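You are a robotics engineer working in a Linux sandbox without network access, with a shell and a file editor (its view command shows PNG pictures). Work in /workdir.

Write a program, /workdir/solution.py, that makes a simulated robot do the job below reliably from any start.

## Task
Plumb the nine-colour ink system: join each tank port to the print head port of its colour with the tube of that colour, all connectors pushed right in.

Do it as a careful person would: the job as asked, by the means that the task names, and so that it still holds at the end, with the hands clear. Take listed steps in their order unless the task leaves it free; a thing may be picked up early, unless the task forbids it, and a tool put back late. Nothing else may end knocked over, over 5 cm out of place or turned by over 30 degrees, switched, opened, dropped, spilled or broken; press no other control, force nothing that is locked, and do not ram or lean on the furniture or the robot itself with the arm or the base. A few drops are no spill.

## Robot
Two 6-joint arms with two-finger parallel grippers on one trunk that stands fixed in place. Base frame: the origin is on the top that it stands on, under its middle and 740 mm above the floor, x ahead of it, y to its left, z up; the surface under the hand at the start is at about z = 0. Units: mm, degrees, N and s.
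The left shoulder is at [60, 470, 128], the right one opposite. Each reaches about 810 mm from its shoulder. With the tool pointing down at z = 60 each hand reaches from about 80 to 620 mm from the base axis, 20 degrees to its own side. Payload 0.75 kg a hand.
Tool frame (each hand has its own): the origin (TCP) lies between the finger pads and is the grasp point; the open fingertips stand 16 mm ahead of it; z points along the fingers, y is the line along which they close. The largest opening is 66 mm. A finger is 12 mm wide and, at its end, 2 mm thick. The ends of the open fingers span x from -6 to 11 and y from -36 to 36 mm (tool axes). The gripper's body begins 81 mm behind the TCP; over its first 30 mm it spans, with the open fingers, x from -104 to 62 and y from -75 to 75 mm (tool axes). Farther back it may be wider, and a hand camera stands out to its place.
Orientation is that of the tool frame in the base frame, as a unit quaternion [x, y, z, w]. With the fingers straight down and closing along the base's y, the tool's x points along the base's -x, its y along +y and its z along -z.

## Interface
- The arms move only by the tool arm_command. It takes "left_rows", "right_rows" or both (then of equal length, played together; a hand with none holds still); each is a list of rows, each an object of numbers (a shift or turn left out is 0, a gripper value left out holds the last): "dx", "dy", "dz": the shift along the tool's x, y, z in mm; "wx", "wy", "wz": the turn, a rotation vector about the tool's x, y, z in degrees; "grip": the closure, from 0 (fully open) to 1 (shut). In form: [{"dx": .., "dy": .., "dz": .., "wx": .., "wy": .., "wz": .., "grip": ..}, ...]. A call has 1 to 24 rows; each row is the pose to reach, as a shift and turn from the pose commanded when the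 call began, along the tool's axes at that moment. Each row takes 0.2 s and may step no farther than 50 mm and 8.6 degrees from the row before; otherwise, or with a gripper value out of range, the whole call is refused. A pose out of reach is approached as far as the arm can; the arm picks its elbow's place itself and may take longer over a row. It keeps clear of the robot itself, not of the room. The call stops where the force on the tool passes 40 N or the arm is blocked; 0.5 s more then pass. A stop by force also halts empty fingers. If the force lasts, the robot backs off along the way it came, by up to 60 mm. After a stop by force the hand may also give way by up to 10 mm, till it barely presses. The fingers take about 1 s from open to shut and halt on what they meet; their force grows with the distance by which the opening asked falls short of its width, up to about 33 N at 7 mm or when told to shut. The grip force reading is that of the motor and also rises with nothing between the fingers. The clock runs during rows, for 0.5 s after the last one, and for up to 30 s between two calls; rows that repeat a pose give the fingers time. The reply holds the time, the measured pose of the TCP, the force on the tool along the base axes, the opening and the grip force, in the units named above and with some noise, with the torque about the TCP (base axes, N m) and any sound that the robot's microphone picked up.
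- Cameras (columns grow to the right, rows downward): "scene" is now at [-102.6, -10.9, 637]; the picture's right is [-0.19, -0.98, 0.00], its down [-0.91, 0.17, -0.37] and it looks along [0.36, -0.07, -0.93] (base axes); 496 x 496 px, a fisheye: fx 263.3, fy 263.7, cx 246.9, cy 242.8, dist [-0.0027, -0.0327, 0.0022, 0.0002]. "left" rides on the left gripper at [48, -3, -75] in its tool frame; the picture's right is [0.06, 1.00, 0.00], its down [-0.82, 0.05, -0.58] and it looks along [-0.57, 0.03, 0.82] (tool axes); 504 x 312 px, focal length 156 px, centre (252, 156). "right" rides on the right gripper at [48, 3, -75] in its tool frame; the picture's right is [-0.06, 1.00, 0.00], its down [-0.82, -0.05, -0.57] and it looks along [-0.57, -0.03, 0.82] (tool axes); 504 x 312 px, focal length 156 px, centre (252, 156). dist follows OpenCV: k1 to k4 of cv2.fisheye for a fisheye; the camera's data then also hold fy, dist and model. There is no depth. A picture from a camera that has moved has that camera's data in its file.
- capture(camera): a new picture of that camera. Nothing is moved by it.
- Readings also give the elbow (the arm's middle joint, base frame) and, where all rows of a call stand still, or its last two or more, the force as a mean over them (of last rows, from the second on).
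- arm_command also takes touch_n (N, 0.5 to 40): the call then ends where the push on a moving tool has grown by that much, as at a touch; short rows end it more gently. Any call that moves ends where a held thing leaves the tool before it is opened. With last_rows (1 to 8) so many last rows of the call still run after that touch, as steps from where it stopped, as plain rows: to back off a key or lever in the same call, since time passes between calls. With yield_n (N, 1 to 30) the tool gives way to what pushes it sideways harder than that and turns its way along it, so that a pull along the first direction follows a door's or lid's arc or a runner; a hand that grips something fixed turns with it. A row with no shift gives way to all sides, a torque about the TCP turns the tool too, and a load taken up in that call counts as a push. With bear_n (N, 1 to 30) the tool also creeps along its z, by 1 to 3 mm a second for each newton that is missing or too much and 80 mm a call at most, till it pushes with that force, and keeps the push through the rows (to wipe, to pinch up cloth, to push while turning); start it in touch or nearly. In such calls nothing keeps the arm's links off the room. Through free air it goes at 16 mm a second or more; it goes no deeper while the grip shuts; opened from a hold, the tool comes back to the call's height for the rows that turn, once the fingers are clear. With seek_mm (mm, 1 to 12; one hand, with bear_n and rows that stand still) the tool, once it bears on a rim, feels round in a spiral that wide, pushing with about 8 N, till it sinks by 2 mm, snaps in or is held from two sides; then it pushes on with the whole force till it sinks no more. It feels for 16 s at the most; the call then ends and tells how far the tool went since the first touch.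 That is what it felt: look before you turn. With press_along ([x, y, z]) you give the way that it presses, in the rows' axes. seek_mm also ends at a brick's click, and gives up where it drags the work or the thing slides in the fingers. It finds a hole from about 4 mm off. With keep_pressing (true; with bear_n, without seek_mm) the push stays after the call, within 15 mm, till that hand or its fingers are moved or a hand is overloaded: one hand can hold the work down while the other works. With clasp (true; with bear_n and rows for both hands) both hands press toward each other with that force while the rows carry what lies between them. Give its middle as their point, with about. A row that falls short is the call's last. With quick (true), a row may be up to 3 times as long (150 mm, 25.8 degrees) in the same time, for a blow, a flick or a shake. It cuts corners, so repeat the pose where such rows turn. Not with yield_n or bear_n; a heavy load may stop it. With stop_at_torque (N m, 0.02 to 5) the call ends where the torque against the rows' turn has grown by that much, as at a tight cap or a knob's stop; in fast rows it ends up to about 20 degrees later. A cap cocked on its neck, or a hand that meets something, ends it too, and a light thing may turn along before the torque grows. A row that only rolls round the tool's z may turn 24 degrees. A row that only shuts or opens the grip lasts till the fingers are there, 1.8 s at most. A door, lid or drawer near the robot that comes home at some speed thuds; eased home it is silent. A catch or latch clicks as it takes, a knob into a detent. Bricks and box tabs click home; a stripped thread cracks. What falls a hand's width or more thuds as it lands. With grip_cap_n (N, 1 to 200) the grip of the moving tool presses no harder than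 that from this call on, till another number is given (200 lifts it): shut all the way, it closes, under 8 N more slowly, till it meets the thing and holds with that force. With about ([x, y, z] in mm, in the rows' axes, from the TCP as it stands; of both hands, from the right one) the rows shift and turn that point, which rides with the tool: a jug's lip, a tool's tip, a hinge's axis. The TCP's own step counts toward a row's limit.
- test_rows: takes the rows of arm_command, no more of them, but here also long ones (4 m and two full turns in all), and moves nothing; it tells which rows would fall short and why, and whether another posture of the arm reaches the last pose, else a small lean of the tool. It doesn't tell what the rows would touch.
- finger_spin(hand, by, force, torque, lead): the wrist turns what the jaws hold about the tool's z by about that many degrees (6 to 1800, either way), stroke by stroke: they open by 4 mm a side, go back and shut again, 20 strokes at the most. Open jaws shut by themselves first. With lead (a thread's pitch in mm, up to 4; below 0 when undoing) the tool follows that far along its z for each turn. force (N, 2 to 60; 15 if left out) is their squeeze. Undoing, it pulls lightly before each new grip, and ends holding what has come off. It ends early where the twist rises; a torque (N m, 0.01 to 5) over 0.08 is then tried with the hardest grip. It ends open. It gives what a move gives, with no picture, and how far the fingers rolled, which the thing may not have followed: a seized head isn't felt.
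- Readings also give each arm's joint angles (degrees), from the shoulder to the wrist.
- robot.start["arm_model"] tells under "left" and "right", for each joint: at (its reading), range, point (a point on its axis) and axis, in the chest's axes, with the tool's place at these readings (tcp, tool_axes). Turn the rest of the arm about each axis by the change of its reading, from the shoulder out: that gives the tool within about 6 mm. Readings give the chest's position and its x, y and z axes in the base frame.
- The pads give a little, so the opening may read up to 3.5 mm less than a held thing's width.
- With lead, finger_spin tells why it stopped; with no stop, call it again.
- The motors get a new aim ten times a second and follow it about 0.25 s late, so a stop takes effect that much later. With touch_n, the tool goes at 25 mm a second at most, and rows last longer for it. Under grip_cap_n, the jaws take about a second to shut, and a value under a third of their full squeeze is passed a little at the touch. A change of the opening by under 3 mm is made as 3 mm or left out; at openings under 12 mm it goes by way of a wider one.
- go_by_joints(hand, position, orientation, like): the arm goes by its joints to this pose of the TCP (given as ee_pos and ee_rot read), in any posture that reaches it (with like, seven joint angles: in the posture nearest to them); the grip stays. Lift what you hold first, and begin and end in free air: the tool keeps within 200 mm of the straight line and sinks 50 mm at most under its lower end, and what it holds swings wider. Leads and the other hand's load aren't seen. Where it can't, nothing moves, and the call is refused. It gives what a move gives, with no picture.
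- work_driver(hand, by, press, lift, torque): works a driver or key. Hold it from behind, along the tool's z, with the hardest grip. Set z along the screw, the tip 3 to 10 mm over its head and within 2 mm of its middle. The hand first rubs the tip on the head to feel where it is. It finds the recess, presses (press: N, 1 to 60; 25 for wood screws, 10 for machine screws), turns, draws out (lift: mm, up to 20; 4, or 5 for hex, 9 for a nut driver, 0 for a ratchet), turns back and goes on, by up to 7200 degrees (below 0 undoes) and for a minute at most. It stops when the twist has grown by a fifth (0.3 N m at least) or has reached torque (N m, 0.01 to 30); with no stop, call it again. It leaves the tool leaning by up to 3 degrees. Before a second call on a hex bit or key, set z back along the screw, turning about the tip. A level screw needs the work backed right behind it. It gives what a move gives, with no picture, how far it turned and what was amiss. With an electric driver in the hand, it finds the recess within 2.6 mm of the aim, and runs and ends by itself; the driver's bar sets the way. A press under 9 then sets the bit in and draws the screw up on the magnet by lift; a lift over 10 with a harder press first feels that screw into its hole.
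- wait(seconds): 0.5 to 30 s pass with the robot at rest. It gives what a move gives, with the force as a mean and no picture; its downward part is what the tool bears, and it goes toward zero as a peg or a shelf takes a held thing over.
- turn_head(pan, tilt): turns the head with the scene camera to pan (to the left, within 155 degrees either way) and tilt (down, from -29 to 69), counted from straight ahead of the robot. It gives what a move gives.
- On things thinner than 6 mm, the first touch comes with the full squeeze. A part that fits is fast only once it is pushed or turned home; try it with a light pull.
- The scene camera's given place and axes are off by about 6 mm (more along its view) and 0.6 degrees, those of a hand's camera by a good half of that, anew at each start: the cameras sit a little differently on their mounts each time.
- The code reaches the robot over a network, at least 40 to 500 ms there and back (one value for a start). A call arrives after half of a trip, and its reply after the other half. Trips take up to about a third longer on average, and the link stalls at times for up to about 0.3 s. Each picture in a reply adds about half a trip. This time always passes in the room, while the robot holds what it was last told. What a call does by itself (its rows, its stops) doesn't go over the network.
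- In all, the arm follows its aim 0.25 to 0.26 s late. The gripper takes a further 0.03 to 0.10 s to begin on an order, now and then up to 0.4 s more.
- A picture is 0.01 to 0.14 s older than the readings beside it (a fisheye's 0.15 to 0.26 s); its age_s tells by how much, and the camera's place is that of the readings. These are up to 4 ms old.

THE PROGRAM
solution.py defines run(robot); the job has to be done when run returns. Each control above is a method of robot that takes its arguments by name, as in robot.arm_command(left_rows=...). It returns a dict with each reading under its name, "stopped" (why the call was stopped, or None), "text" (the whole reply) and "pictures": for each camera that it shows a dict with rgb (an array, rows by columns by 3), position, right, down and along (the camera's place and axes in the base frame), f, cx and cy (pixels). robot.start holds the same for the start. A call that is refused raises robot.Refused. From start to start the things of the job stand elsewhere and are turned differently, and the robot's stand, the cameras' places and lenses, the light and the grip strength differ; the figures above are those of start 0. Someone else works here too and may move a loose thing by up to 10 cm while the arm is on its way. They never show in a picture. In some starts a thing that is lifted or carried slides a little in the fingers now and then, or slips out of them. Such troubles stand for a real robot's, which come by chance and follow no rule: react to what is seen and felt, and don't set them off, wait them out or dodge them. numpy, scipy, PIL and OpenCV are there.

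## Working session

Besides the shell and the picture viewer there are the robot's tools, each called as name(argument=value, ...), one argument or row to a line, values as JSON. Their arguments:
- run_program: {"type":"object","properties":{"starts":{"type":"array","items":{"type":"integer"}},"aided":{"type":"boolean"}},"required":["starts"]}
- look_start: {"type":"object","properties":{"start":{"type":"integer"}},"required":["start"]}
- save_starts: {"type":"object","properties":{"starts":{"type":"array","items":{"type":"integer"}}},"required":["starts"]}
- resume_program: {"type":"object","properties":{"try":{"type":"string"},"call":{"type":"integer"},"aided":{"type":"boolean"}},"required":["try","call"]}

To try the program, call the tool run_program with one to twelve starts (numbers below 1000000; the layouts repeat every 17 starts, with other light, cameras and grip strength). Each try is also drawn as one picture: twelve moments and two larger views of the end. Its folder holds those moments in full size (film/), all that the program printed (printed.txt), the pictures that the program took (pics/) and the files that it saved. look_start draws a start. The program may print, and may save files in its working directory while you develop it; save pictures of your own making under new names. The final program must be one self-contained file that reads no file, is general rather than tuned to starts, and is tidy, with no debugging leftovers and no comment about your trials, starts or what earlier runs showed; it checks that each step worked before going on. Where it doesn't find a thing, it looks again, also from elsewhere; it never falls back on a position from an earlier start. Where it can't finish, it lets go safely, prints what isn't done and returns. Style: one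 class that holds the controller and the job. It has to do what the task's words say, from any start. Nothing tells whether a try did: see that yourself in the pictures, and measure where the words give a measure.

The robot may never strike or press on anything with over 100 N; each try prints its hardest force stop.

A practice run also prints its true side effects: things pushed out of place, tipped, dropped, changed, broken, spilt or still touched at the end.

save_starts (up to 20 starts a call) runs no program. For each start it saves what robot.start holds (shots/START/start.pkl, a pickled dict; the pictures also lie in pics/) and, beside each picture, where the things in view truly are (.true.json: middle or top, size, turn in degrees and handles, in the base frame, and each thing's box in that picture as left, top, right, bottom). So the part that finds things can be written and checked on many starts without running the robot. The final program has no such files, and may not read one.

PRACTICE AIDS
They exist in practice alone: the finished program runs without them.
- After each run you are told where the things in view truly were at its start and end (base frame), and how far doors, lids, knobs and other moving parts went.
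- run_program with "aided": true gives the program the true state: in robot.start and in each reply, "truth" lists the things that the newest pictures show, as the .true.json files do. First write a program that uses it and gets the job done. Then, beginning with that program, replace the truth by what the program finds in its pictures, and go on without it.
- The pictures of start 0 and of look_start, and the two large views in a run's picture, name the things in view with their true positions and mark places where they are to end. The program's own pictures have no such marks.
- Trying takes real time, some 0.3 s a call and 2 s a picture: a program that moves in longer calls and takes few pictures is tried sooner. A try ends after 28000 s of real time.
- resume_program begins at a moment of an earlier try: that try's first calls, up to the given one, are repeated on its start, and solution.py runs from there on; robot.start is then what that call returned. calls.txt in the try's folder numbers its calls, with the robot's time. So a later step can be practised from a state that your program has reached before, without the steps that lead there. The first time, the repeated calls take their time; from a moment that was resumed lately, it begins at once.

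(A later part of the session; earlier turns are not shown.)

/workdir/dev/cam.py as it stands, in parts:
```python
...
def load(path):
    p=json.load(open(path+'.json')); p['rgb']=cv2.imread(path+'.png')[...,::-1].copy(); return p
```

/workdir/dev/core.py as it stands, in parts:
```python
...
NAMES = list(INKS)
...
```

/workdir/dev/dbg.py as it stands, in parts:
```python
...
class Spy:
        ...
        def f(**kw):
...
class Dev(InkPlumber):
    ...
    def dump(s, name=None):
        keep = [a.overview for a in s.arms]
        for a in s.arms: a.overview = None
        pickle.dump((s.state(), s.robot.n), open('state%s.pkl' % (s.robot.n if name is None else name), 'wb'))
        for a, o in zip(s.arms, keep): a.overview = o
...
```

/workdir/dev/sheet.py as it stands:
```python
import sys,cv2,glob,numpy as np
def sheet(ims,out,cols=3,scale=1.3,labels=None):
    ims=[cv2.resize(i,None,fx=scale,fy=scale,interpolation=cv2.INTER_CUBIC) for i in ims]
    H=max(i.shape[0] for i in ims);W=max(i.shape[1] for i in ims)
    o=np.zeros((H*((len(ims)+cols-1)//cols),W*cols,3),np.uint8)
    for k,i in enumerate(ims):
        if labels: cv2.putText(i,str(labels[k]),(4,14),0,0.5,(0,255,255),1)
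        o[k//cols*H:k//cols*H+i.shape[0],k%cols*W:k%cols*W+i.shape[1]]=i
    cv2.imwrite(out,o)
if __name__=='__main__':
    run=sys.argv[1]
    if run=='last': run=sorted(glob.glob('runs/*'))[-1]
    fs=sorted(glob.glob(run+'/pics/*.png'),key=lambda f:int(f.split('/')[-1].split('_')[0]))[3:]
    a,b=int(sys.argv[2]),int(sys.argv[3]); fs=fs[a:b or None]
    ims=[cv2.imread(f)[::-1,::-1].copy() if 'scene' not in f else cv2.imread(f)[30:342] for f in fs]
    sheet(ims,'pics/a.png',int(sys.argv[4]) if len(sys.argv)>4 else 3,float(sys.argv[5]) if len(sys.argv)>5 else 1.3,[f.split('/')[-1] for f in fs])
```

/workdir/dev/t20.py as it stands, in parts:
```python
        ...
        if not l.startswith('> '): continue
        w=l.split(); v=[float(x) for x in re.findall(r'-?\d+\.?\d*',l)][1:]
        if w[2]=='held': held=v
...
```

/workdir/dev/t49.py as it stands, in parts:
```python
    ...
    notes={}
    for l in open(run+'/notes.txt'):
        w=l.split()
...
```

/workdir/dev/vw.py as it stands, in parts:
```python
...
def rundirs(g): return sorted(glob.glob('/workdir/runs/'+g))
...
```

View /workdir/pics/a.png

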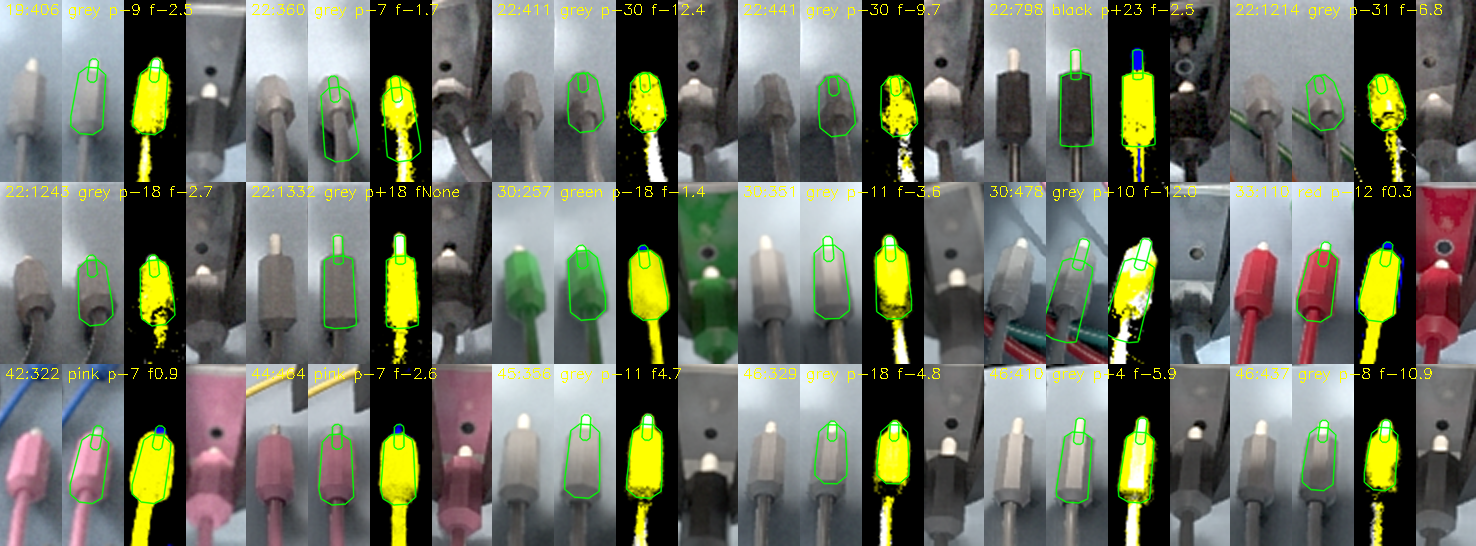

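```bash
cd /workdir/dev; cat > t51.py <<'E'
from vw import *
import re
I=[]
for run in rundirs('02[458]_*'):
    cur=None; held=None; felt=None; first=None; name=''; att=0; pitch=0
    for l in open(run+'/notes.txt'):
        w=l.split()
        if len(w)<3 or w[0]!='>': continue
        v=[float(x) for x in re.findall(r'-?\d+\.?\d*',l)]; n=int(v[0]); v=v[1:]; k=w[2]
        if k=='=====': name=w[3][0]+w[4]
        if k=='closed': felt=None; att=0; first=None; cur=None
        if k=='felt': felt=v[0]
        if k=='held':
            held=v; first=first or v
            if cur and 'after' not in cur: cur['after']=v
        if k=='tap': cur=dict(run=run[-11:],n=n,name=name,held=held,felt=felt,att=att,tap=v[:3],push=[],snap=False,first=first); I.append(cur); att+=1; felt=None
        if k=='push' and cur: cur['push'].append(v[:4]); cur['snap']|=w[-1]=='True'
pickle.dump(I,open('ins.pkl','wb')); print(len(I),sum(i['snap'] for i in I))
S=[i for i in I if i['snap']]
lat=lambda i,k=9:np.array([p[2:4] for p in i['push'][:k]])
pc=[1,5,50,95,99,100]
print('held',np.percentile([i['held'] for i in S],pc,0))
print('lat first two',np.percentile([np.abs(lat(i,2)).max(0) for i in S],pc,0))
print('lat all but last',np.percentile([np.abs(lat(i,max(2,len(i['push'])-1))).max(0) for i in S],pc,0))
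print('depth',np.percentile([[i['tap'][0],i['push'][0][1],i['push'][1][1] if len(i['push'])>1 else 9,i['push'][-2][1] if len(i['push'])>1 else 9, i['push'][-1][1]] for i in S],pc,0))
for a in range(4): print(a,sum(i['att']==a for i in I),sum(i['att']==a for i in S))
for i in I:
    if not i['snap'] or i['att'] or np.abs(lat(i,2)).max()>1.8:
        print(i['run'].replace('_start',':').strip('/'),i['n'],i['name'],i['att'],'OK ' if i['snap'] else 'no ','h',np.array(i['held'][:5])[[0,2,3]],int(i['held'][5]),int(i['held'][6]),'f',i['felt'],'tap',i['tap'][0],' '.join('%.1f(%d,%d)'%(p[1],round(p[2]),round(p[3])) for p in i['push']),np.array(i['after'][:5])[[0,2,3]] if 'after' in i else '')
E
python3 t51.py | sed 's/  */ /g' | cut -c1-190
```

```text
647 501
held [[ -4.1 -0.8 -0.2 -3.5 -1.6 53. 57. ]
 [ -2.8 -0.6 -0.1 -1.5 -0.8 68. 76. ]
 [ -0.3 0. 0.1 0. -0.1 141. 113. ]
 [ 2.6 0.5 0.4 1.5 0.7 202. 151. ]
 [ 4.2 0.8 0.5 3. 1.2 244. 166. ]
 [ 6.6 1. 2. 8.9 2. 284. 181. ]]
lat first two [[0. 0. ]
 [0.1 0.1]
 [0.3 0.4]
 [0.9 1.1]
 [1.1 1.4]
 [2.2 1.9]]
lat all but last [[0.1 0.1]
 [0.1 0.1]
 [0.4 0.5]
 [1. 1.2]
 [1.2 1.6]
 [2.6 2.7]]
depth [[-0.6 1.1 2.9 4.2 8.8]
 [ 0.1 1.6 4. 5.1 9.4]
 [ 1.3 3.1 5.6 7. 11. ]
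 [ 2.1 4.5 7.2 9.5 12.7]
 [ 2.4 5.2 7.8 10.6 13.4]
 [ 2.6 5.8 10.8 11.5 16.4]]
0 549 481
1 47 19
2 27 1
3 24 0
024:15 477 ryellow 0 no h [ 2.1 0.1 -0.9] 101 98 f None tap 1.5 1.4(1,1) 1.4(2,1) [ 2. 0.2 -0.7]
024:15 501 ryellow 1 OK h [ 2.6 0.1 -1.8] 108 103 f 1.2 tap 1.8 2.2(0,-1) 5.3(1,-1) 7.6(1,-1) 11.6(1,0) 
024:7 585 lyellow 0 no h [ 0.2 -0. -1.5] 119 117 f None tap 1.8 1.7(-1,1) 1.8(-1,1) [ 0.1 0. -1.2]
024:7 610 lyellow 1 OK h [ 0.5 -0. -2.1] 120 113 f 1.6 tap 1.1 3.4(0,0) 6.7(0,-1) 8.7(1,0) 11.3(0,0) 
025:19 1251 ryellow 0 no h [-1. -0.1 -1.4] 141 110 f None tap 0.4 4.4(0,0) 6.6(0,0) 7.5(0,-2) 8.2(0,-2) 8.6(0,-2) [-2. 0.2 0.1]
025:19 1278 ryellow 1 OK h [-1.8 0.2 0.1] 129 107 f 0.3 tap 1.3 5.2(0,-2) 6.0(0,-2) 6.9(0,-2) 7.4(0,-2) 11.3(0,-1) 
025:22 108 lteal 0 no h [-0.3 0.2 0.1] 143 124 f None tap 0.9 2.0(-1,0) 3.5(0,0) 4.6(0,0) 5.2(0,-1) 8.4(1,0) [-4. 0.2 0.5]
025:22 133 lteal 1 OK h [-4.7 0.2 0.2] 148 116 f -1.3 tap 1.1 2.0(-1,0) 4.4(-1,0) 5.9(-1,0) 10.1(0,2) 
025:22 361 rgrey 0 no h [-1.4 -0.2 -0.8] 96 120 f None tap -2.3 0.6(1,-3) 1.8(1,-3) 2.9(0,-3) 3.6(0,-4) 4.0(2,-4) [-2.4 0.3 7. ]
025:22 391 rgrey 1 no h [-1.6 0.2 5.5] 62 71 f 3.7 tap -3.0 -3.4(2,-25) -3.6(1,-29) [ 1.7 -0.1 -2. ]
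025:22 401 rgrey 2 no h [ 1.7 -0.1 -2. ] 83 65 f None tap 0.2 2.2(1,-8) 4.1(1,-10) 5.1(0,-11) 7.0(0,-13) 8.8(0,-14) 10.2(0,-15) 13.2(0,-15) [-2.6 0.2 1.5]
025:22 416 rgrey 3 no h [-2.6 0.2 1.5] 57 106 f None tap 2.3 5.9(-4,-15) 7.0(-5,-24) 8.8(-5,-26) 8.7(-6,-25) 11.0(-6,-24) 12.3(-6,-24) 10.9(-4,-24) 
025:22 691 rgrey 0 no h [ 5.5 -0. -4.7] 44 76 f -1.8 tap 1.6 9.1(-5,2) 15.2(-8,3) [-1.9 0.3 8.8]
025:22 1272 lgrey 0 no h [ 2.7 0.2 -6.5] 39 96 f -5.0 tap 2.1 6.6(0,2) 7.8(-1,2) 8.0(0,2) 8.3(-1,1) 9.2(0,0) [ 2. 0.1 -0.6]
025:22 1349 rgrey 0 no h [ 0.6 -0.2 -2.2] 90 111 f None tap -3.3 -3.1(3,-1) -2.7(2,-2) [0.5 0.1 0.3]
025:22 1370 rgrey 1 OK h [-0.5 0.2 1.8] 107 107 f -2.6 tap 0.4 4.3(0,0) 6.0(0,0) 10.8(0,0) 
025:23 569 rblue 0 no h [ 0.6 -0.1 -3.1] 157 112 f None tap -2.1 -2.1(3,-1) -2.1(3,-1) [ 0.6 -0.1 -2.9]
025:23 590 rblue 1 OK h [-0.1 -0.1 -1.2] 146 113 f -2.0 tap 1.1 2.4(0,0) 4.7(-1,1) 6.2(-1,1) 10.7(-2,3) 
025:25 524 rblack 0 no h [ 1.6 -0.1 -3.6] 143 165 f None tap 2.4 5.4(1,0) 7.9(1,-1) 8.7(1,0) 9.4(1,-1) 10.4(1,0) [1.2 3. 0.7]
025:25 550 rblack 1 no h [ 2.8 0.1 -1.5] 74 142 f -0.7 tap 2.0 2.0(4,-14) 2.4(7,-19) [3.5 0.4 1.9]
025:25 560 rblack 2 no h [3.5 0.4 1.9] 59 143 f None tap 2.7 2.9(6,-16) 2.8(7,-21) [3. 0.5 4.3]
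025:25 570 rblack 3 no h [3. 0.5 4.3] 57 127 f None tap 2.4 2.5(3,-15) 2.5(7,-21) 
025:29 125 rteal 0 no h [ 0.2 0.1 -0. ] 72 90 f None tap -1.1 -0.1(-1,-7) 2.7(-1,-10) 3.4(-2,-10) 5.5(-2,-13) 7.2(-2,-15) [1.1 0.3 0.5]
025:29 161 rteal 0 no h [ 1.2 0.3 -0.5] 86 78 f None tap 2.6 7.6(-4,-6) 8.5(-5,-7) 10.2(-5,-9) 18.2(-10,-12) [-0.8 0.1 -0.4]
025:29 317 rteal 0 no h [-1. 0.4 0.3] 61 78 f None tap 1.7 8.8(-6,-4) 10.9(-9,-12) 15.9(-15,-18) [-0.3 0.3 1. ]
025:29 369 rblack 0 no h [ 1.1 0.1 -0.1] 209 139 f None tap 1.1 2.7(-1,-9) 4.5(0,-14) 5.4(0,-13) 5.9(0,-14) 7.0(0,-14) [-8. 8.4 1.1]
025:29 414 rblack 0 no h [ 4. 0.3 -0.5] 134 92 f None tap 2.9 10.5(-9,-12) 13.4(-13,-21) 20.5(-19,-26) [-0.1 0.4 1.4]
025:29 555 rgrey 0 no h [-2.5 0.3 1.3] 117 105 f None tap 0.4 0.7(-9,-19) 0.5(-14,-32) [-2.5 0.3 1.4]
025:29 587 rgrey 0 no h [-1.6 -0. 0. ] 104 115 f None tap 0.6 0.8(-8,-19) 0.8(-11,-32) [-1.9 0.1 0.4]
025:29 611 rgrey 1 no h [-1.8 0.1 0.3] 110 106 f 0.5 tap 0.3 0.4(-9,-19) 0.4(-13,-32) [-1.9 0.3 1.4]
025:29 621 rgrey 2 no h [-1.9 0.3 1.4] 106 111 f None tap 0.3 0.6(-12,-22) 0.5(-15,-31) [-1.7 0.3 2. ]
025:29 631 rgrey 3 no h [-1.7 0.3 2. ] 111 107 f None tap 0.6 0.7(-7,-16) 0.9(-12,-32) 
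025:29 658 rgrey 0 no h [-1.1 0.2 0.9] 97 115 f None tap 0.9 0.7(-11,-19) 0.9(-16,-31) [-1.4 0.3 1.2]
025:29 682 rgrey 1 no h [-1.2 0.2 1. ] 102 105 f 0.6 tap 0.3 0.6(-10,-19) 0.4(-14,-31) [-1.2 0.2 1. ]
025:29 692 rgrey 2 no h [-1.2 0.2 1. ] 113 111 f None tap 0.5 0.6(-9,-20) 0.5(-14,-31) [-1.3 0.3 1.4]
025:29 702 rgrey 3 no h [-1.3 0.3 1.4] 107 108 f None tap 0.4 0.5(-10,-19) 0.5(-15,-31) 
025:29 930 rgrey 0 no h [1.7 0.3 0.9] 84 102 f None tap 0.5 0.6(-8,-13) 0.7(-13,-29) [1.2 0.3 2.2]
025:29 1068 rblue 0 no h [-0.8 0.2 0.6] 117 114 f None tap 1.5 3.6(-1,-4) 4.4(-1,-4) 5.6(-1,-4) 5.7(-1,-4) 5.8(-1,-4) [-1.2 0.3 4.8]
025:29 1095 rblue 1 no h [-0.6 0.4 5.4] 101 93 f 0.5 tap 1.0 1.1(-14,-18) 1.1(-22,-34) [-0.6 0.4 5. ]
025:29 1105 rblue 2 no h [-0.6 0.4 5. ] 106 95 f None tap 1.0 1.2(-11,-13) 1.3(-17,-29) [-0.7 0.4 5.3]
025:29 1115 rblue 3 no h [-0.7 0.4 5.3] 111 98 f None tap 1.1 1.0(-10,-13) 0.9(-17,-28) 
025:29 1142 rblue 0 no h [ 1.4 -0. -0.9] 98 103 f None tap 0.9 0.9(-8,-9) 1.1(-10,-16) [ 1.4 -0. -1.1]
025:29 1166 rblue 1 no h [ 1.5 -0.1 -1. ] 89 102 f 0.9 tap 0.4 0.5(-9,-12) 0.5(-16,-26) [ 1.6 -0.1 -1.4]
025:29 1176 rblue 2 no h [ 1.6 -0.1 -1.4] 99 102 f None tap 0.6 0.6(-7,-11) 0.7(-11,-20) [ 1.5 -0. -1.2]
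025:29 1186 rblue 3 no h [ 1.5 -0. -1.2] 97 102 f None tap 0.2 0.7(-8,-12) 0.6(-11,-19) 
025:29 1213 rblue 0 no h [-0.7 -0.1 -1.6] 103 112 f None tap 0.3 0.2(-7,-11) 0.4(-10,-19) [-0.8 -0.1 -1.3]
025:29 1237 rblue 1 no h [-0.6 -0.2 -1.7] 128 114 f 0.4 tap 0.5 0.2(-5,-6) 0.2(-8,-13) [-0.7 -0.2 -1.4]
025:29 1247 rblue 2 no h [-0.7 -0.2 -1.4] 136 116 f None tap 0.1 0.3(-12,-16) 0.3(-19,-31) [-0.8 -0.2 -1.4]
025:29 1257 rblue 3 no h [-0.8 -0.2 -1.4] 130 113 f None tap -0.1 0.4(-10,-15) 0.4(-17,-28) 
025:29 1292 rblue 0 no h [-0.5 0. -0.1] 128 114 f None tap 0.4 0.4(-11,-15) 0.3(-18,-30) [-0.5 0.1 -0.1]
025:29 1316 rblue 1 no h [-0.5 0.1 -0.1] 125 113 f 0.3 tap 0.1 0.2(-11,-17) 0.3(-18,-31) [-0.3 0. -0.4]
025:29 1326 rblue 2 no h [-0.3 0. -0.4] 134 116 f None tap 0.1 0.4(-13,-17) 0.4(-22,-33) [-0.5 0.1 -0.1]
025:29 1336 rblue 3 no h [-0.5 0.1 -0.1] 138 116 f None tap 0.2 0.2(-14,-16) 0.2(-22,-32) 
025:29 1363 rblue 0 no h [-3.3 -0.2 -1.1] 121 118 f None tap 0.0 0.2(-9,-11) 0.1(-12,-18) [-3.2 -0.2 -1.3]
025:29 1387 rblue 1 no h [-3.3 -0.2 -1.1] 146 118 f 0.2 tap 1.2 1.3(-14,-19) 1.2(-21,-33) [-4.5 0.1 0.1]
025:29 1397 rblue 2 no h [-4.5 0.1 0.1] 145 115 f None tap -0.1 -0.1(-16,-19) 0.2(-24,-33) [-4.4 0. 0.1]
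025:29 1407 rblue 3 no h [-4.4 0. 0.1] 131 113 f None tap 0.3 0.2(-13,-14) 0.0(-19,-28) 
025:29 1435 rblue 0 no h [-1.7 -0. -0.1] 128 114 f None tap 0.3 0.4(-12,-14) 0.3(-18,-28) [-1.6 -0. -0.2]
025:29 1459 rblue 1 no h [-1.8 -0. -0.1] 122 110 f 0.2 tap 0.0 0.2(-12,-14) 0.2(-18,-27) [-1.7 -0. -0.2]
025:29 1469 rblue 2 no h [-1.7 -0. -0.2] 125 112 f None tap 0.2 0.3(-18,-17) 0.5(-25,-33) [-1.5 -0. -0.4]
025:29 1479 rblue 3 no h [-1.5 -0. -0.4] 113 116 f None tap 0.3 0.4(-12,-17) 0.4(-18,-30) 
025:29 1602 ryellow 0 no h [-3.5 0.1 0.4] 148 114 f None tap 1.7 1.4(-11,-9) 1.6(-11,-13) [-3.6 0.1 0.4]
025:29 1627 ryellow 1 no h [-3.2 0. -0.1] 151 111 f 1.4 tap 0.7 0.6(-11,-11) 0.9(-12,-15) [-3.3 0. -0.1]
025:29 1637 ryellow 2 no h [-3.3 0. -0.1] 147 112 f None tap 0.6 0.6(-13,-10) 0.8(-13,-11) [-3.3 0.1 0.1]
025:29 1647 ryellow 3 no h [-3.3 0.1 0.1] 144 113 f None tap 0.5 0.5(-11,-12) 0.7(-11,-15) 
025:29 1689 ryellow 0 no h [-5. -0.2 -1.1] 159 113 f 0.7 tap 0.6 0.4(-11,-11) 0.7(-12,-14) [-5. -0.1 -1.4]
025:29 1713 ryellow 1 no h [-4.9 -0.2 -1.5] 158 110 f 0.6 tap 0.3 0.3(-10,-9) 0.4(-12,-15) [-4.9 -0.2 -1.5]
025:29 1723 ryellow 2 no h [-4.9 -0.2 -1.5] 158 110 f None tap 0.4 0.3(-12,-13) 0.6(-12,-15) [-5. -0.2 -1.4]
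025:29 1733 ryellow 3 no h [-5. -0.2 -1.4] 149 112 f None tap 0.2 0.3(-14,-11) 0.4(-20,-20) 
025:29 1783 rred 0 no h [-0.2 0.1 -0.9] 120 91 f None tap 3.6 10.9(-19,-8) 11.5(-21,-13) 15.2(-26,-16) [-3.5 4.1 1.2]
025:29 1870 ryellow 0 no h [-3. -0. -0.3] 128 115 f None tap 0.7 0.7(-14,-15) 0.7(-18,-25) [-3.5 -0.1 -1.2]
025:29 1894 ryellow 1 no h [-3.4 -0.1 -1.4] 150 113 f 0.3 tap 0.2 0.1(-17,-15) 0.4(-27,-32) [-3.4 -0.2 -1.3]
025:29 1904 ryellow 2 no h [-3.4 -0.2 -1.3] 155 112 f None tap 0.2 0.3(-13,-10) 0.4(-23,-25) [-3.4 -0.1 -1.3]
025:29 1914 ryellow 3 no h [-3.4 -0.1 -1.3] 156 113 f None tap 0.3 0.3(-16,-14) 0.3(-24,-28) 
025:29 1942 ryellow 0 no h [-2. -0.1 -1.7] 144 115 f None tap 0.9 0.8(-14,-11) 0.9(-22,-24) [-2.2 -0.1 -1.5]
025:29 1966 ryellow 1 no h [-1.9 -0.2 -1.8] 159 109 f 0.9 tap 0.4 0.6(-14,-14) 0.6(-19,-24) [-2. -0.2 -2. ]
025:29 1976 ryellow 2 no h [-2. -0.2 -2. ] 145 112 f None tap 0.3 0.4(-13,-11) 0.5(-20,-21) [-1.9 -0.2 -2.1]
025:29 1986 ryellow 3 no h [-1.9 -0.2 -2.1] 157 112 f None tap 0.2 0.7(-17,-14) 0.5(-25,-28) 
025:29 2147 rorange 0 no h [-4.9 0.2 0.4] 159 114 f 1.1 tap 0.8 0.8(-14,-8) 0.8(-18,-12) [-5. 0.2 0.6]
025:29 2282 rorange 0 no h [2.4 1.2 2.8] 135 109 f None tap 1.8 4.2(-2,1) 4.2(-2,1) [-1. 4.3 1.2]
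025:29 2305 rorange 1 no h [2.8 0.8 3.3] 121 110 f 1.0 tap 1.6 3.8(-2,1) 3.8(-2,1) [3.1 0.4 4. ]
025:29 2315 rorange 2 no h [3.1 0.4 4. ] 96 108 f None tap 2.8 3.9(0,1) 4.0(0,1) [3.1 0.4 4.5]
025:29 2325 rorange 3 no h [3.1 0.4 4.5] 128 105 f None tap 1.2 3.9(-2,0) 3.9(-2,0) 4.0(-2,0) 4.9(-3,0) 7.5(-3,2) 11.2(-4,3) 19.6(-5,9) 
025:29 2358 rorange 0 no h [ 3.9 0. -2.9] 108 104 f None tap 0.1 0.8(-2,-2) 0.9(-2,-1) [ 4. -0. -3.1]
025:29 2382 rorange 1 OK h [ 4.2 0. -3.5] 125 103 f 1.0 tap 1.9 3.1(0,0) 5.8(0,0) 7.3(0,0) 11.4(0,0) 
025:29 2685 lyellow 0 no h [ 0.7 -0. -8.9] 121 101 f 3.4 tap 0.3 0.5(1,-5) 1.3(1,-8) [ 0.8 -0.1 -2.9]
025:29 2708 lyellow 1 OK h [ 1.2 -0. -4.2] 174 108 f 1.1 tap 1.2 5.8(0,0) 10.8(0,0) 
025:29 3228 lblack 0 no h [1.2 0.7 8. ] 82 122 f 1.9 tap 1.4 3.7(1,-5) 5.2(1,-6) 7.6(1,-11) 9.8(0,-13) 11.9(0,-15) [-2.9 0.4 1.9]
025:29 3492 rteal 0 no h [0.6 0.1 0.2] 14 80 f 1.2 tap 1.2 8.3(-8,0) 16.7(-13,0) [-0.7 0.3 3.7]
025:29 3738 rblack 0 no h [ 7.7 0.3 -0.2] 38 127 f 4.3 tap -1.3 -0.9(1,-1) 2.5(-1,-3) 17.3(-13,-1) [11.4 0.3 2.9]
025:29 4079 ryellow 0 no h [-0.7 -0.1 -1.3] 143 106 f None tap 0.9 1.7(-1,0) 2.2(-1,0) [0. 0.4 1.3]
025:29 4103 ryellow 1 no h [-0. 0.2 0.3] 137 109 f 0.8 tap 0.4 0.3(-5,-6) 0.6(-9,-11) [-0.3 0.4 2.5]
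025:29 4113 ryellow 2 no h [-0.3 0.4 2.5] 126 110 f None tap 0.9 2.8(-1,-2) 3.7(0,-2) 4.5(-1,-2) 4.6(-1,-2) 4.9(-1,-2) 5.3(-1,-2) 6.2(-1,-2) [-1.5 0.2 1.2]
025:29 4128 ryellow 3 no h [-1.5 0.2 1.2] 120 105 f None tap 0.3 0.3(-2,2) 0.2(-2,1) 
025:29 4155 ryellow 0 no h [0.3 0.2 0.7] 156 108 f None tap 0.5 0.7(-4,-4) 0.9(-8,-10) [0.4 0.2 0.6]
025:29 4179 ryellow 1 no h [0.6 0.2 0.2] 144 108 f 0.8 tap 0.8 0.4(-5,-4) 0.7(-8,-8) [ 0.1 0.1 -0. ]
025:29 4189 ryellow 2 no h [ 0.1 0.1 -0. ] 160 113 f None tap 1.5 2.7(-1,-3) 3.1(-1,-4) [-0.1 0.3 5.3]
025:29 4199 ryellow 3 no h [-0.1 0.3 5.3] 121 110 f None tap -0.0 0.0(-6,-5) 0.2(-10,-10) 
025:29 4271 rblack 0 no h [-0.2 0.3 1.3] 211 157 f None tap 0.3 0.6(-10,-17) 0.7(-19,-32) [-0.1 0.3 1.3]
025:29 4295 rblack 1 no h [-0. 0.3 1.1] 220 163 f 0.6 tap 0.8 1.1(0,-1) 1.6(-1,0) [-0. 0.3 1.2]
025:29 4305 rblack 2 no h [-0. 0.3 1.2] 216 169 f None tap 1.2 1.6(0,-1) 2.1(-1,0) [-0.1 0.4 1.5]
025:29 4315 rblack 3 no h [-0.1 0.4 1.5] 215 172 f None tap 0.2 0.4(-10,-12) 0.5(-16,-27) 
025:29 4440 rgrey 0 no h [-4.2 -0. 0.1] 104 115 f None tap 0.4 0.6(-13,-20) 0.7(-19,-31) [-4.3 -0. 0.1]
025:29 4464 rgrey 1 no h [-4.2 -0.1 -0.1] 115 111 f 0.6 tap 0.4 0.2(-6,-9) 0.5(-11,-22) [-4.2 -0. -0. ]
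025:29 4474 rgrey 2 no h [-4.2 -0. -0. ] 116 107 f None tap 0.2 0.4(-9,-14) 0.5(-15,-30) [-4.6 0. 0.2]
025:29 4484 rgrey 3 no h [-4.6 0. 0.2] 118 111 f None tap -0.3 -0.1(-12,-21) -0.2(-16,-31) 
025:33 138 lred 0 no h [2.1 0.4 3.4] 69 108 f 1.8 tap 2.0 2.1(0,0) 2.2(0,0) [ 1.3 -0.1 -2.3]
025:33 195 lred 0 no h [1.9 0.3 5. ] 74 116 f 2.2 tap 1.7 1.7(0,0) 1.7(0,0) [ 1.1 -0. -1.7]
025:33 358 rred 0 no h [-0.9 -0.2 -5.8] 113 131 f 1.6 tap 0.6 0.7(-1,-1) 0.6(-1,-2) [-0.8 -0.3 -5.9]
025:33 381 rred 1 OK h [-0.8 -0.2 -6. ] 101 132 f 0.5 tap 0.9 3.8(0,0) 5.9(0,0) 11.2(0,0) 
028:19 431 lgrey 0 no h [-7.7 0.4 2.6] 79 82 f -2.5 tap 0.7 1.8(0,-2) 3.5(1,-2) 4.2(1,-2) 4.6(1,-2) 5.2(0,-2) [-1.7 0.1 -9.1]
028:22 300 rgrey 0 no h [-2.8 -0.2 -0.9] 103 122 f None tap -0.5 2.2(1,-3) 3.6(0,-2) 3.8(0,-2) 4.0(0,-2) 4.1(0,-2) [-7.3 5. 0.7]
028:22 323 rgrey 1 no h [-5.2 0.4 10. ] 81 111 f -5.4 tap 1.3 3.5(1,0) 7.3(3,-4) 14.0(2,13) [-3.7 0.2 2.2]
028:22 334 rgrey 2 no h [-3.7 0.2 2.2] 16 65 f None tap 1.6 10.0(-7,-2) 19.0(-10,2) [-6.9 -0.2 -4.7]
028:22 344 rgrey 3 no h [-6.9 -0.2 -4.7] 42 109 f None tap 2.0 13.5(-6,1) 17.0(-8,2) 
028:22 387 rgrey 0 no h [ 0.8 0.1 -1.6] 50 74 f -1.7 tap 1.0 2.2(-1,2) 3.2(0,2) 4.3(0,2) 5.9(-1,3) 11.5(-2,4) [ 4.5 -0. -3. ]
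028:22 491 rgrey 0 no h [ 7.5 0.1 -0.8] 54 98 f -2.7 tap 1.2 1.4(1,-1) 1.7(1,-1) [ 3.2 0.3 -1. ]
028:22 513 rgrey 1 no h [ 6.3 0.1 -1. ] 44 98 f -2.5 tap 1.3 3.4(-1,0) 4.4(-2,2) 4.8(-1,2) 15.3(-4,11) [-0.1 0.1 -2.8]
028:22 524 rgrey 2 no h [-0.1 0.1 -2.8] 76 83 f None tap 2.2 6.8(0,0) 14.8(-2,4) 19.4(-3,7) [-2.7 -0.2 -5.5]
028:22 535 rgrey 3 no h [-2.7 -0.2 -5.5] 60 116 f None tap 1.5 16.1(-12,2) 16.9(-12,1) 
028:22 608 rgrey 0 no h [-0.2 1. 0.6] 69 77 f None tap -6.1 -6.3(5,-2) -5.9(4,-2) [ 1.2 -0.1 -1.3]
028:22 628 rgrey 1 no h [0.6 0.1 0.1] 61 71 f -4.8 tap 0.1 0.3(0,0) 0.5(0,0) [-0.2 3.2 0.2]
028:22 666 rblack 0 no h [-3.8 -0.2 -3.5] 174 148 f None tap -1.7 -0.3(1,-4) 1.5(1,-5) 1.8(1,-6) 3.6(0,-7) 5.2(0,-8) [-7.1 0.3 1.8]
028:22 692 rblack 1 no h [-4.1 -0.1 -4.1] 154 123 f -0.8 tap 1.9 3.9(-2,0) 4.3(-2,-1) [-4.5 -0.1 -0.4]
028:22 701 rblack 2 no h [-4.5 -0.1 -0.4] 101 118 f None tap 1.8 3.3(-3,2) 3.7(-3,2) [-7.1 -0.1 0.4]
028:22 731 rblack 0 no h [-2.7 0.2 0.7] 190 154 f None tap 0.1 2.1(0,-1) 3.6(0,-1) 4.6(0,-1) 5.4(0,-1) 5.8(-1,-1) [-2.8 0.2 1.1]
028:22 756 rblack 1 no h [-3.6 0.3 2.3] 173 144 f -1.1 tap 0.6 2.7(1,-4) 3.2(0,-4) 3.7(0,-4) 4.5(0,-4) 4.9(0,-4) 5.9(0,-4) 8.4(-1,-4) [-1.1 0.4 1.8]
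028:22 770 rblack 2 no h [-1.1 0.4 1.8] 153 110 f None tap 3.2 6.0(-5,2) 6.2(-5,2) 6.5(-5,1) 9.1(-5,-2) 10.2(-5,-3) 12.4(-5,-5) 15.7(-5,-7) [0.9 0.3 1.2]
028:22 784 rblack 3 no h [0.9 0.3 1.2] 73 107 f None tap 1.3 15.4(-11,2) 19.9(-13,1) 
028:22 970 lorange 0 no h [1. 0.4 1.3] 150 118 f None tap 1.1 1.6(2,-1) 1.6(2,-1) [1.1 0.4 1.2]
028:22 990 lorange 1 no h [-0.6 0.4 6.1] 149 114 f -5.1 tap 2.3 4.7(1,0) 4.7(1,0) [0.5 0.4 2.9]
028:22 1000 lorange 2 no h [0.5 0.4 2.9] 103 89 f None tap 1.6 6.2(3,1) 6.2(3,1) 6.2(3,1) 6.2(3,1) 6.2(3,1) 7.9(3,1) 8.8(3,1) [-3.2 0.3 5.5]
028:22 1015 lorange 3 no h [-3.2 0.3 5.5] 117 98 f None tap 1.3 5.0(3,2) 5.0(2,2) 5.0(2,2) 5.0(2,2) 5.1(2,2) 5.5(2,1) 6.9(2,1) 
028:22 1077 rorange 0 no h [ 2.5 0.1 -0.8] 171 119 f None tap 0.2 1.1(1,0) 3.2(0,0) 3.9(0,0) 4.5(0,0) 4.9(0,0) [ 0.2 -0. -1.4]
028:22 1101 rorange 1 OK h [-0.9 0.3 0.7] 130 131 f -3.7 tap 0.5 2.5(0,0) 4.1(0,0) 4.6(0,-1) 4.9(0,-1) 6.9(-1,-1) 16.4(-2,4) 
028:22 1268 rgrey 0 no h [-5.4 0.2 1. ] 102 119 f -2.7 tap -0.4 0.6(0,-4) 2.7(0,-4) 3.4(0,-4) 4.1(0,-5) 5.7(0,-6) [-3.4 -0.1 -3.1]
028:22 1297 rgrey 1 no h [-0.5 0.5 7. ] 104 92 f 4.0 tap 0.8 3.3(-4,-12) 3.4(-3,-16) 3.5(-4,-16) 4.3(-4,-17) 4.6(-4,-17) 6.1(-3,-18) 6.3(-3,-18) [ 1. 0.3 -1.8]
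028:22 1312 rgrey 2 no h [ 1. 0.3 -1.8] 40 76 f None tap 2.6 8.1(-2,0) 8.3(-2,0) 9.1(-2,0) 9.7(-2,-1) 12.7(-2,-3) 15.8(-2,-4) [-0.1 4.8 0.1]
028:29 239 rblack 0 no h [-0. 0.3 1.7] 173 152 f None tap 0.8 2.2(0,0) 4.9(0,-1) 5.0(0,-1) 5.3(-1,-1) 5.8(0,-1) [-0.1 0.3 1.9]
028:29 264 rblack 1 OK h [-0.3 0.3 2.2] 164 155 f -0.4 tap 0.8 3.7(0,-1) 6.1(0,-1) 7.0(0,-1) 9.9(0,-1) 
028:30 375 rgrey 0 no h [-0.5 0.1 -0.9] 83 81 f -3.6 tap 1.5 6.3(-2,1) 6.4(-2,0) 6.5(-2,0) 7.0(-2,0) 7.7(-1,-1) [-0.4 0.4 0.5]
028:30 556 lgrey 0 no h [ 3.8 0.2 -0.5] 45 68 f -2.4 tap -3.9 -3.4(0,-3) -2.6(-1,-2) [11. 0. -0.8]
028:31 101 lteal 0 no h [-2.9 0.1 -0.2] 114 119 f None tap 0.9 3.1(0,0) 4.2(0,1) 4.7(0,0) 5.1(0,0) 7.5(0,1) [-5.8 0.4 2.1]
028:31 126 lteal 1 OK h [-6.9 -0. -1. ] 93 103 f -1.4 tap 0.2 1.6(-1,-1) 3.4(-1,0) 4.8(0,0) 6.0(-1,0) 10.1(0,2) 
028:31 374 lgreen 0 no h [-2.6 -0.1 -0.4] 151 111 f None tap 1.1 1.1(2,0) 1.1(2,0) [-3.1 -0. 0. ]
028:31 397 lgreen 1 OK h [-2.8 -0. -0.5] 155 106 f 0.7 tap 1.4 2.4(0,0) 3.9(0,0) 6.8(0,0) 11.5(0,0) 
028:33 649 lyellow 0 no h [-2.5 -0.1 -0.6] 148 118 f None tap 0.1 1.6(0,0) 4.0(0,0) 5.2(0,0) 6.1(0,0) 7.0(-1,0) 
028:41 424 lblue 0 no h [-0. -0. -0.7] 168 146 f None tap -0.5 -0.3(0,-1) 2.9(0,-1) 4.7(0,0) 6.0(0,-1) 7.2(0,-1) [-2.2 0.2 0.8]
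028:41 450 lblue 1 OK h [-2.8 0.3 1.4] 176 145 f -1.0 tap 1.0 2.7(0,0) 5.2(0,0) 6.9(0,0) 10.4(0,0) 
028:41 606 lblack 0 no h [1.3 0.2 0.2] 216 140 f None tap 0.0 0.1(0,0) 0.5(0,0) [1.2 0.2 0.7]
028:41 628 lblack 1 OK h [1. 0.2 1.1] 196 150 f -0.5 tap 1.6 2.4(0,0) 3.8(0,0) 6.3(0,0) 11.4(0,0) 
028:42 555 rblack 0 no h [-0. 0.2 -0.1] 146 136 f None tap 2.3 2.4(0,1) 2.1(1,0) [ 0. 0.1 -0.1]
028:42 580 rblack 1 OK h [ 0.8 0. -1.6] 154 139 f 2.5 tap 1.0 2.5(2,0) 6.1(2,0) 7.8(3,0) 11.9(3,0) 
028:44 284 rgreen 0 no h [-1.1 -0.2 -2.8] 150 143 f None tap -3.8 -3.8(3,-3) -3.4(3,-4) [-1.3 -0.2 -2.5]
028:44 304 rgreen 1 OK h [-2.5 0. -0. ] 143 138 f -3.5 tap 0.4 3.9(0,1) 5.6(0,1) 9.7(0,1) 
028:45 315 lpink 0 no h [-1.4 0.4 1.1] 95 69 f 0.2 tap 0.4 0.5(-1,0) 0.5(-2,0) [-1.9 0.5 3.7]
028:45 339 lpink 1 OK h [-2.4 0.4 3. ] 80 73 f -0.0 tap 1.1 2.5(0,-2) 4.4(0,-2) 5.2(0,-2) 5.9(0,-2) 6.4(0,-2) 7.2(-1,-2) 12.4(0,-1) 
028:45 461 rblack 0 no h [ 0.7 -0.1 -0.2] 212 148 f None tap -0.5 2.3(0,-2) 3.8(0,-2) 4.1(0,-2) 4.2(0,-2) 4.5(0,-2) [0.7 0.4 4.9]
028:45 487 rblack 1 OK h [0.2 0.5 6.2] 207 136 f -0.9 tap 0.2 1.9(0,-2) 5.2(0,-2) 6.5(0,-1) 10.4(0,-1) 
028:46 353 lgrey 0 no h [-3.7 -0. -6.9] 100 91 f -4.8 tap 2.5 6.0(-1,4) 6.9(-1,2) 8.1(-1,1) 9.2(0,0) 11.2(0,0) [-12.8 0.2 6.3]
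028:46 378 lgrey 1 no h [ 5.8 0. -1.9] 48 74 f -0.4 tap 3.6 8.2(1,3) 16.7(2,9) [1.5 1. 3.7]
028:46 387 lgrey 2 no h [1.5 1. 3.7] 67 83 f None tap 2.5 6.5(0,3) 15.2(2,8) [1.7 0.6 5.1]
028:46 396 lgrey 3 no h [1.7 0.6 5.1] 44 88 f None tap 2.3 7.2(1,4) 15.4(0,10) 
028:46 495 lgrey 0 no h [ 2.6 0.2 -1.4] 63 65 f 0.7 tap 1.9 5.3(0,3) 5.9(0,3) 5.9(0,3) 6.0(0,3) 6.2(1,2) [-2.8 0.3 9.1]
028:46 521 lgrey 1 no h [ 1.9 0.4 -0.1] 49 62 f 0.3 tap 2.1 5.3(-1,3) 5.3(-1,3) 5.4(-1,3) 5.5(-1,3) 5.7(-1,3) 6.4(-1,3) 7.5(0,3) [-5.4 0.4 8.9]
028:46 535 lgrey 2 OK h [-5.4 0.4 8.9] 92 111 f None tap 1.1 2.1(0,-1) 4.8(0,-1) 6.0(0,-1) 6.9(0,-1) 9.7(0,-1) 
```

```bash
cd /workdir/dev; cat > t52.py <<'E'
from vw import *
I=pickle.load(open('ins.pkl','rb'))
np.set_printoptions(precision=2)
order={'l':[0,1,2,3,4,5,6,7,8],'r':[1,0,3,2,6,4,8,5,7]}
for a in 'lr':
  for ink in order[a]:
    S=[i for i in I if i['name']==a+NAMES[ink] and i['att']==0 and len(i['push'])>1 and not '025_start29' in i['run']]
    T=[i for i in S if i['snap'] and len(i['push'])>2]
    X=np.array([np.r_[i['tap'],np.array(i['push'][0][1:4])-i['tap'],np.array(i['push'][1][1:4])-i['tap'],np.array(i['push'][-2][1:4])-i['tap']] for i in T])
    print(a,'%-7s'%NAMES[ink],len(S),len(S)-len(T),np.mean(X,0).round(1),'sd',X.std(0)[[2,5,8]].round(1),np.mean([i['push'][-1][0] for i in T]).round(1))
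E
python3 t52.py; cd ../runs/028_start22;  awk '/^#656 /,/^#680 /' notes.txt | grep -v '^#' | cut -c1-200;  awk '/^#1262 /,/^#1274 /' notes.txt | grep -v '^#' | cut -c1-200
```

```text
l black   27 1 [ 1.6 -0.1 -0.3  2.1  0.   0.   4.6  0.   0.1  6.2  0.1  0.1] sd [0.5 0.5 0.5] 18.2
l grey    30 5 [ 1.4 -0.2 -0.1  1.8 -0.   0.   4.2  0.   0.1  6.1  0.   0.2] sd [0.5 0.2 0.3] 18.5
l blue    27 1 [ 1.5 -0.  -0.1  1.8 -0.  -0.   4.3 -0.   0.   6.5 -0.  -0. ] sd [0.4 0.4 0.4] 18.4
l teal    27 2 [ 1.4 -0.3  0.   1.5  0.1  0.   4.   0.1  0.1  5.9  0.1  0.1] sd [0.5 0.2 0.3] 19.0
l red     29 2 [ 1.6 -0.1 -0.2  1.8  0.   0.   4.3  0.   0.   6.2  0.   0.1] sd [0.4 0.2 0.3] 18.3
l pink    27 1 [ 1.3 -0.  -0.   1.8  0.   0.1  4.1 -0.   0.1  6.3 -0.   0.1] sd [0.5 0.2 0.2] 18.7
l yellow  27 2 [ 1.6 -0.2 -0.2  1.8  0.2 -0.2  4.2  0.2 -0.2  6.1  0.1 -0.2] sd [0.5 0.4 0.5] 18.4
l orange  28 1 [ 1.6 -0.1 -0.2  1.7 -0.  -0.1  4.3 -0.  -0.1  5.8 -0.  -0.1] sd [0.5 0.4 0.4] 17.8
l green   27 1 [ 1.4 -0.2 -0.2  1.6  0.   0.   4.4 -0.1  0.   6.1 -0.1  0. ] sd [0.4 0.2 0.3] 18.4
r grey    35 9 [ 0.4  0.4  0.1  2.3 -0.   0.1  4.9  0.   0.1  5.8  0.   0.1] sd [0.4 0.3 0.4] 16.8
r black   30 6 [ 0.8  0.4 -0.2  2.2 -0.1 -0.   4.9 -0.1 -0.   5.6 -0.1 -0. ] sd [0.6 0.4 0.4] 16.3
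r teal    27 0 [ 0.9  0.3  0.1  2.  -0.1 -0.1  4.8 -0.1 -0.   5.8 -0.  -0.1] sd [0.5 0.3 0.3] 17.4
r blue    27 1 [ 0.9  0.3 -0.   2.  -0.  -0.   4.6 -0.1  0.   5.6 -0.  -0. ] sd [0.4 0.3 0.3] 17.5
r yellow  27 2 [ 1.   0.3 -0.3  1.8 -0.1  0.1  4.4 -0.1 -0.   5.7 -0.1 -0. ] sd [0.4 0.2 0.4] 17.4
r red     27 1 [ 1.1  0.2 -0.2  2.  -0.1  0.1  4.6 -0.1  0.1  5.4 -0.1  0.1] sd [0.4 0.2 0.2] 16.8
r green   27 1 [ 1.   0.2 -0.1  1.8 -0.1  0.1  4.4 -0.1  0.2  6.  -0.1  0.2] sd [0.4 0.3 0.3] 18.2
r pink    27 0 [ 0.8  0.2  0.2  1.8 -0.1  0.1  4.3 -0.1  0.1  5.  -0.   0.1] sd [0.4 0.2 0.2] 16.5
r orange  27 1 [ 1.1  0.1 -0.2  1.7 -0.1 -0.   4.3 -0.1  0.   5.7  0.   0. ] sd [0.4 0.3 0.3] 17.9
> 657 closed table 1.9 2.2 12.2 32.8
    right at [ 218.3 -147.2   98.8] err [ 2.9 -0.6  1.8] [-0.1 -0.2  0. ] F [-0.9 -0.8 -4.1] w 11.9 way [-1 -1 -1 -1  1  1] trim [ 1.2  0.1 -0.4]
    right at [435.9   2.1  54.2] err [-0.6  1.2  1.2] [-0.  -0.1  0. ] F [2.4 2.5 2.5] w 11.9 way [-1  1  1 -1 -1  1] trim [0. 0. 0.]
    right at [443.8  -0.4  53.3] err [-1.7 -1.2  0.3] [-0.   0.1  0. ] F [ -7.1 -10.   -0.3] w 11.9 way [-1  1 -1  1  1 -1] trim [0. 0. 0.]
    right at [454.5   1.4  53.4] err [-0.1  0.8  0.3] [ 0.2  0.1 -0. ] F [ -7.8 -12.2  -0.5] w 11.9 way [-1  1 -1  1  1 -1] trim [ 1.7  1.2 -0.3]
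    sight 43 [-1.4  1.   0.4  0.2 -0.6  0.2] [ -0.2   0.3  -0.2  -2.7   2.4   2.2   0.1  -0.1  -0.1   0.1   0.2   0.2  -0.   -0.7   0.8  -0.1  -0.4 -21.8  -0.8  -0.8]
> 662 held [-3.8 -0.4 -0.2 -3.5  0.6] [174 148]
> 662 hole [-3.8  4.9] 0.30
    right at [464.6   0.9  51.5] err [ 0.6  0.3 -1.8] [-0.   0.3  0.1] F [ 0.  -2.   1.7] w 11.9 way [ 1  1  1 -1 -1  1] trim [ 1.7  0.7 -0.5]
    right at [467.9   0.6  53.9] err [0.3 0.1 0.6] [-0.1  0.2  0. ] F [ -8.1 -10.3  -1.4] w 11.9 way [-1  1 -1  1  1 -1] trim [1.4 0.5 0.6]
> 664 before [-3.7  0.1  0.5]
    right at [468.7   1.2  54.1] err [-0.4  0.7  0.8] [-0.2  0.4 -0.1] F [-10.3 -13.1   0.3] w 11.9 way [-1  1 -1  1  1 -1] trim [1.2 0.4 0.2]
> 665 before [-3.   0.6  0.7]
    right at [470.    1.9  52.9] err [-3.5  1.5 -0.4] [-0.3  0.8 -0.4] F [-16.4 -17.8   2.5] w 11.9 way [-1  1 -1  1  1 -1] trim [ 1.4 -0.  -0.3]
> 666 tap [-1.7  1.2 -0.7] [-16.4 -17.8   2.5]
> 667 push 6 [-0.3  1.1 -3.7] [-6.1  2.7  5.5] False
> 668 push 11 [ 1.5  0.8 -5. ] [-10.8   3.4   3.4] False
> 669 push 15 [ 1.8  0.6 -5.7] [-25.7 -12.2   0.1] False
> 670 push 19 [ 3.6  0.4 -6.8] [-18.8   1.3   0.7] False
> 671 push 23 [ 5.2  0.5 -8.5] [-28.1  -7.7  -3.5] False
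    right at [448.4   1.4  53.9] err [-0.2  0.6  0.6] [ 0.1 -0.1 -0.1] F [ 6.4  9.7 -1.6] w 11.6 way [ 1 -1  1 -1 -1  1] trim [ 1.7  1.2 -0.3]
    right at [458.2   3.2  53.9] err [0.7 2.6 0.6] [ 0.  -0.2 -0.1] F [ -7.6 -10.5  -1. ] w 11.6 way [-1  1 -1  1  1 -1] trim [ 1.7  1.2 -0.3]
    sight 43 [ 0.4 -0.1 -0.3 -0.  -0.3 -0.1] [ -0.2   0.3  -0.3  -2.7   2.4   2.1   0.   -0.2  -0.    0.    0.2   0.2  -0.   -0.7   0.7  -0.1  -0.5 -21.7  -0.8  -0.8]
> 675 held [-7.1 -0.3  0.3  1.8 -0.1] [ 99 129]
> 675 hole [-4.1 -4.9] 0.43
    right at [464.8   1.6  62.4] err [ 0.8  0.8 -1.2] [-0.  -0.1 -0.2] F [ -9.4 -11.8  -0.9] w 11.6 way [-1  1 -1  1  1 -1] trim [ 1.3 -0.4 -0.7]
    right at [467.6   0.4  62.8] err [ 0.6 -0.4 -0.8] [-0.  -0.1 -0.2] F [ -8.7 -12.8  -2. ] w 11.6 way [-1  1 -1  1  1 -1] trim [ 0.8 -0.8  0.1]
> 677 feel -9.0 [-8.4 -0.5 10.2] [ -8.7 -12.8  -2. ]
    right at [469.1   0.6  62.7] err [ 0.6 -0.2 -1. ] [-0.  -0.1 -0.2] F [ -8.1 -11.8  -1.2] w 11.6 way [-1  1 -1  1  1 -1] trim [ 0.8 -0.8  0.1]
> 678 feel -7.5 [-6.9 -0.3 10.1] [ -8.1 -11.8  -1.2]
    right at [470.8   0.2  62.8] err [ 0.7 -0.5 -0.8] [-0.  -0.1 -0.2] F [ -9.  -12.2  -1.6] w 11.6 way [-1  1 -1  1  1 -1] trim [ 0.8 -0.8  0.1]
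> 679 feel -6.0 [-5.2 -0.6 10.3] [ -9.  -12.2  -1.6]
    right at [448.   29.   57.2] err [ 0.5 -1.6  0.8] [ 0.   0.1 -0.2] F [ 9.5 14.3  0.3] w 12.5 way [ 1 -1  1 -1 -1  1] trim [ 1.9 -0.9  1.1]
> 1262 felt -2.7
    right at [449.2  28.   52.9] err [-0.1 -2.2 -0.5] [ 0.1  0.  -0. ] F [-2.5 -2.   1.7] w 12.5 way [-1  1  1 -1 -1 -1] trim [ 1.9 -0.9  1.1]
    right at [456.2  28.7  54.1] err [-0.1 -1.5  0.7] [ 0.1  0.2 -0. ] F [ -8.6 -11.5  -0.8] w 12.5 way [-1  1 -1  1  1 -1] trim [ 1.9 -0.9  1.1]
    sight 32 [ 1.5 -0.7 -0.8 -0.1 -0.4 -0.4] [ -0.2   0.4  -0.4  -2.7   2.5   2.1   0.1  -0.2   0.    0.1   0.2   0.2  -0.   -0.8   0.8  -0.5  -1.  -21.5  -0.5  -0.7]
> 1265 held [-5.4 -0.5  0.2  1.   0.2] [102 119]
> 1265 hole [ 0.1 -0.2] 0.41
    right at [464.   29.4  53.6] err [-0.3 -0.7  0.6] [ 0.  -0.2  0.2] F [ -8.  -11.   -1.4] w 12.5 way [-1  1 -1  1  1 -1] trim [ 1.9 -0.1  0.6]
    right at [468.1  29.8  52.6] err [ 0.4 -0.3 -0.4] [ 0.  -0.2  0.2] F [ -8.9 -11.9  -1. ] w 12.5 way [-1  1 -1  1  1 -1] trim [2.1 0.3 0.3]
> 1267 before [-3.6 -0.2 -0.4]
    right at [471.4  30.5  52.9] err [-2.4  0.5 -0.1] [ 0.1  0.1 -0.1] F [-14.7 -16.2   0.4] w 12.5 way [-1  1 -1  1  1 -1] trim [1.9 0.5 0.5]
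> 1268 tap [-0.4  0.4 -0.1] [-14.7 -16.2   0.4]
> 1269 push 6 [ 0.6 -0.3 -4.2] [-9.4 -4.8 -4.1] False
> 1270 push 11 [ 2.7  0.4 -4.3] [-5.4  9.4  5.7] False
> 1271 push 15 [ 3.4  0.3 -4.2] [-26.5 -10.9   0.8] False
> 1272 push 19 [ 4.1  0.1 -4.7] [-26.8  -8.7   1.4] False
> 1273 push 23 [ 5.7  0.1 -6.2] [-30.1  -9.8   0.7] False
```

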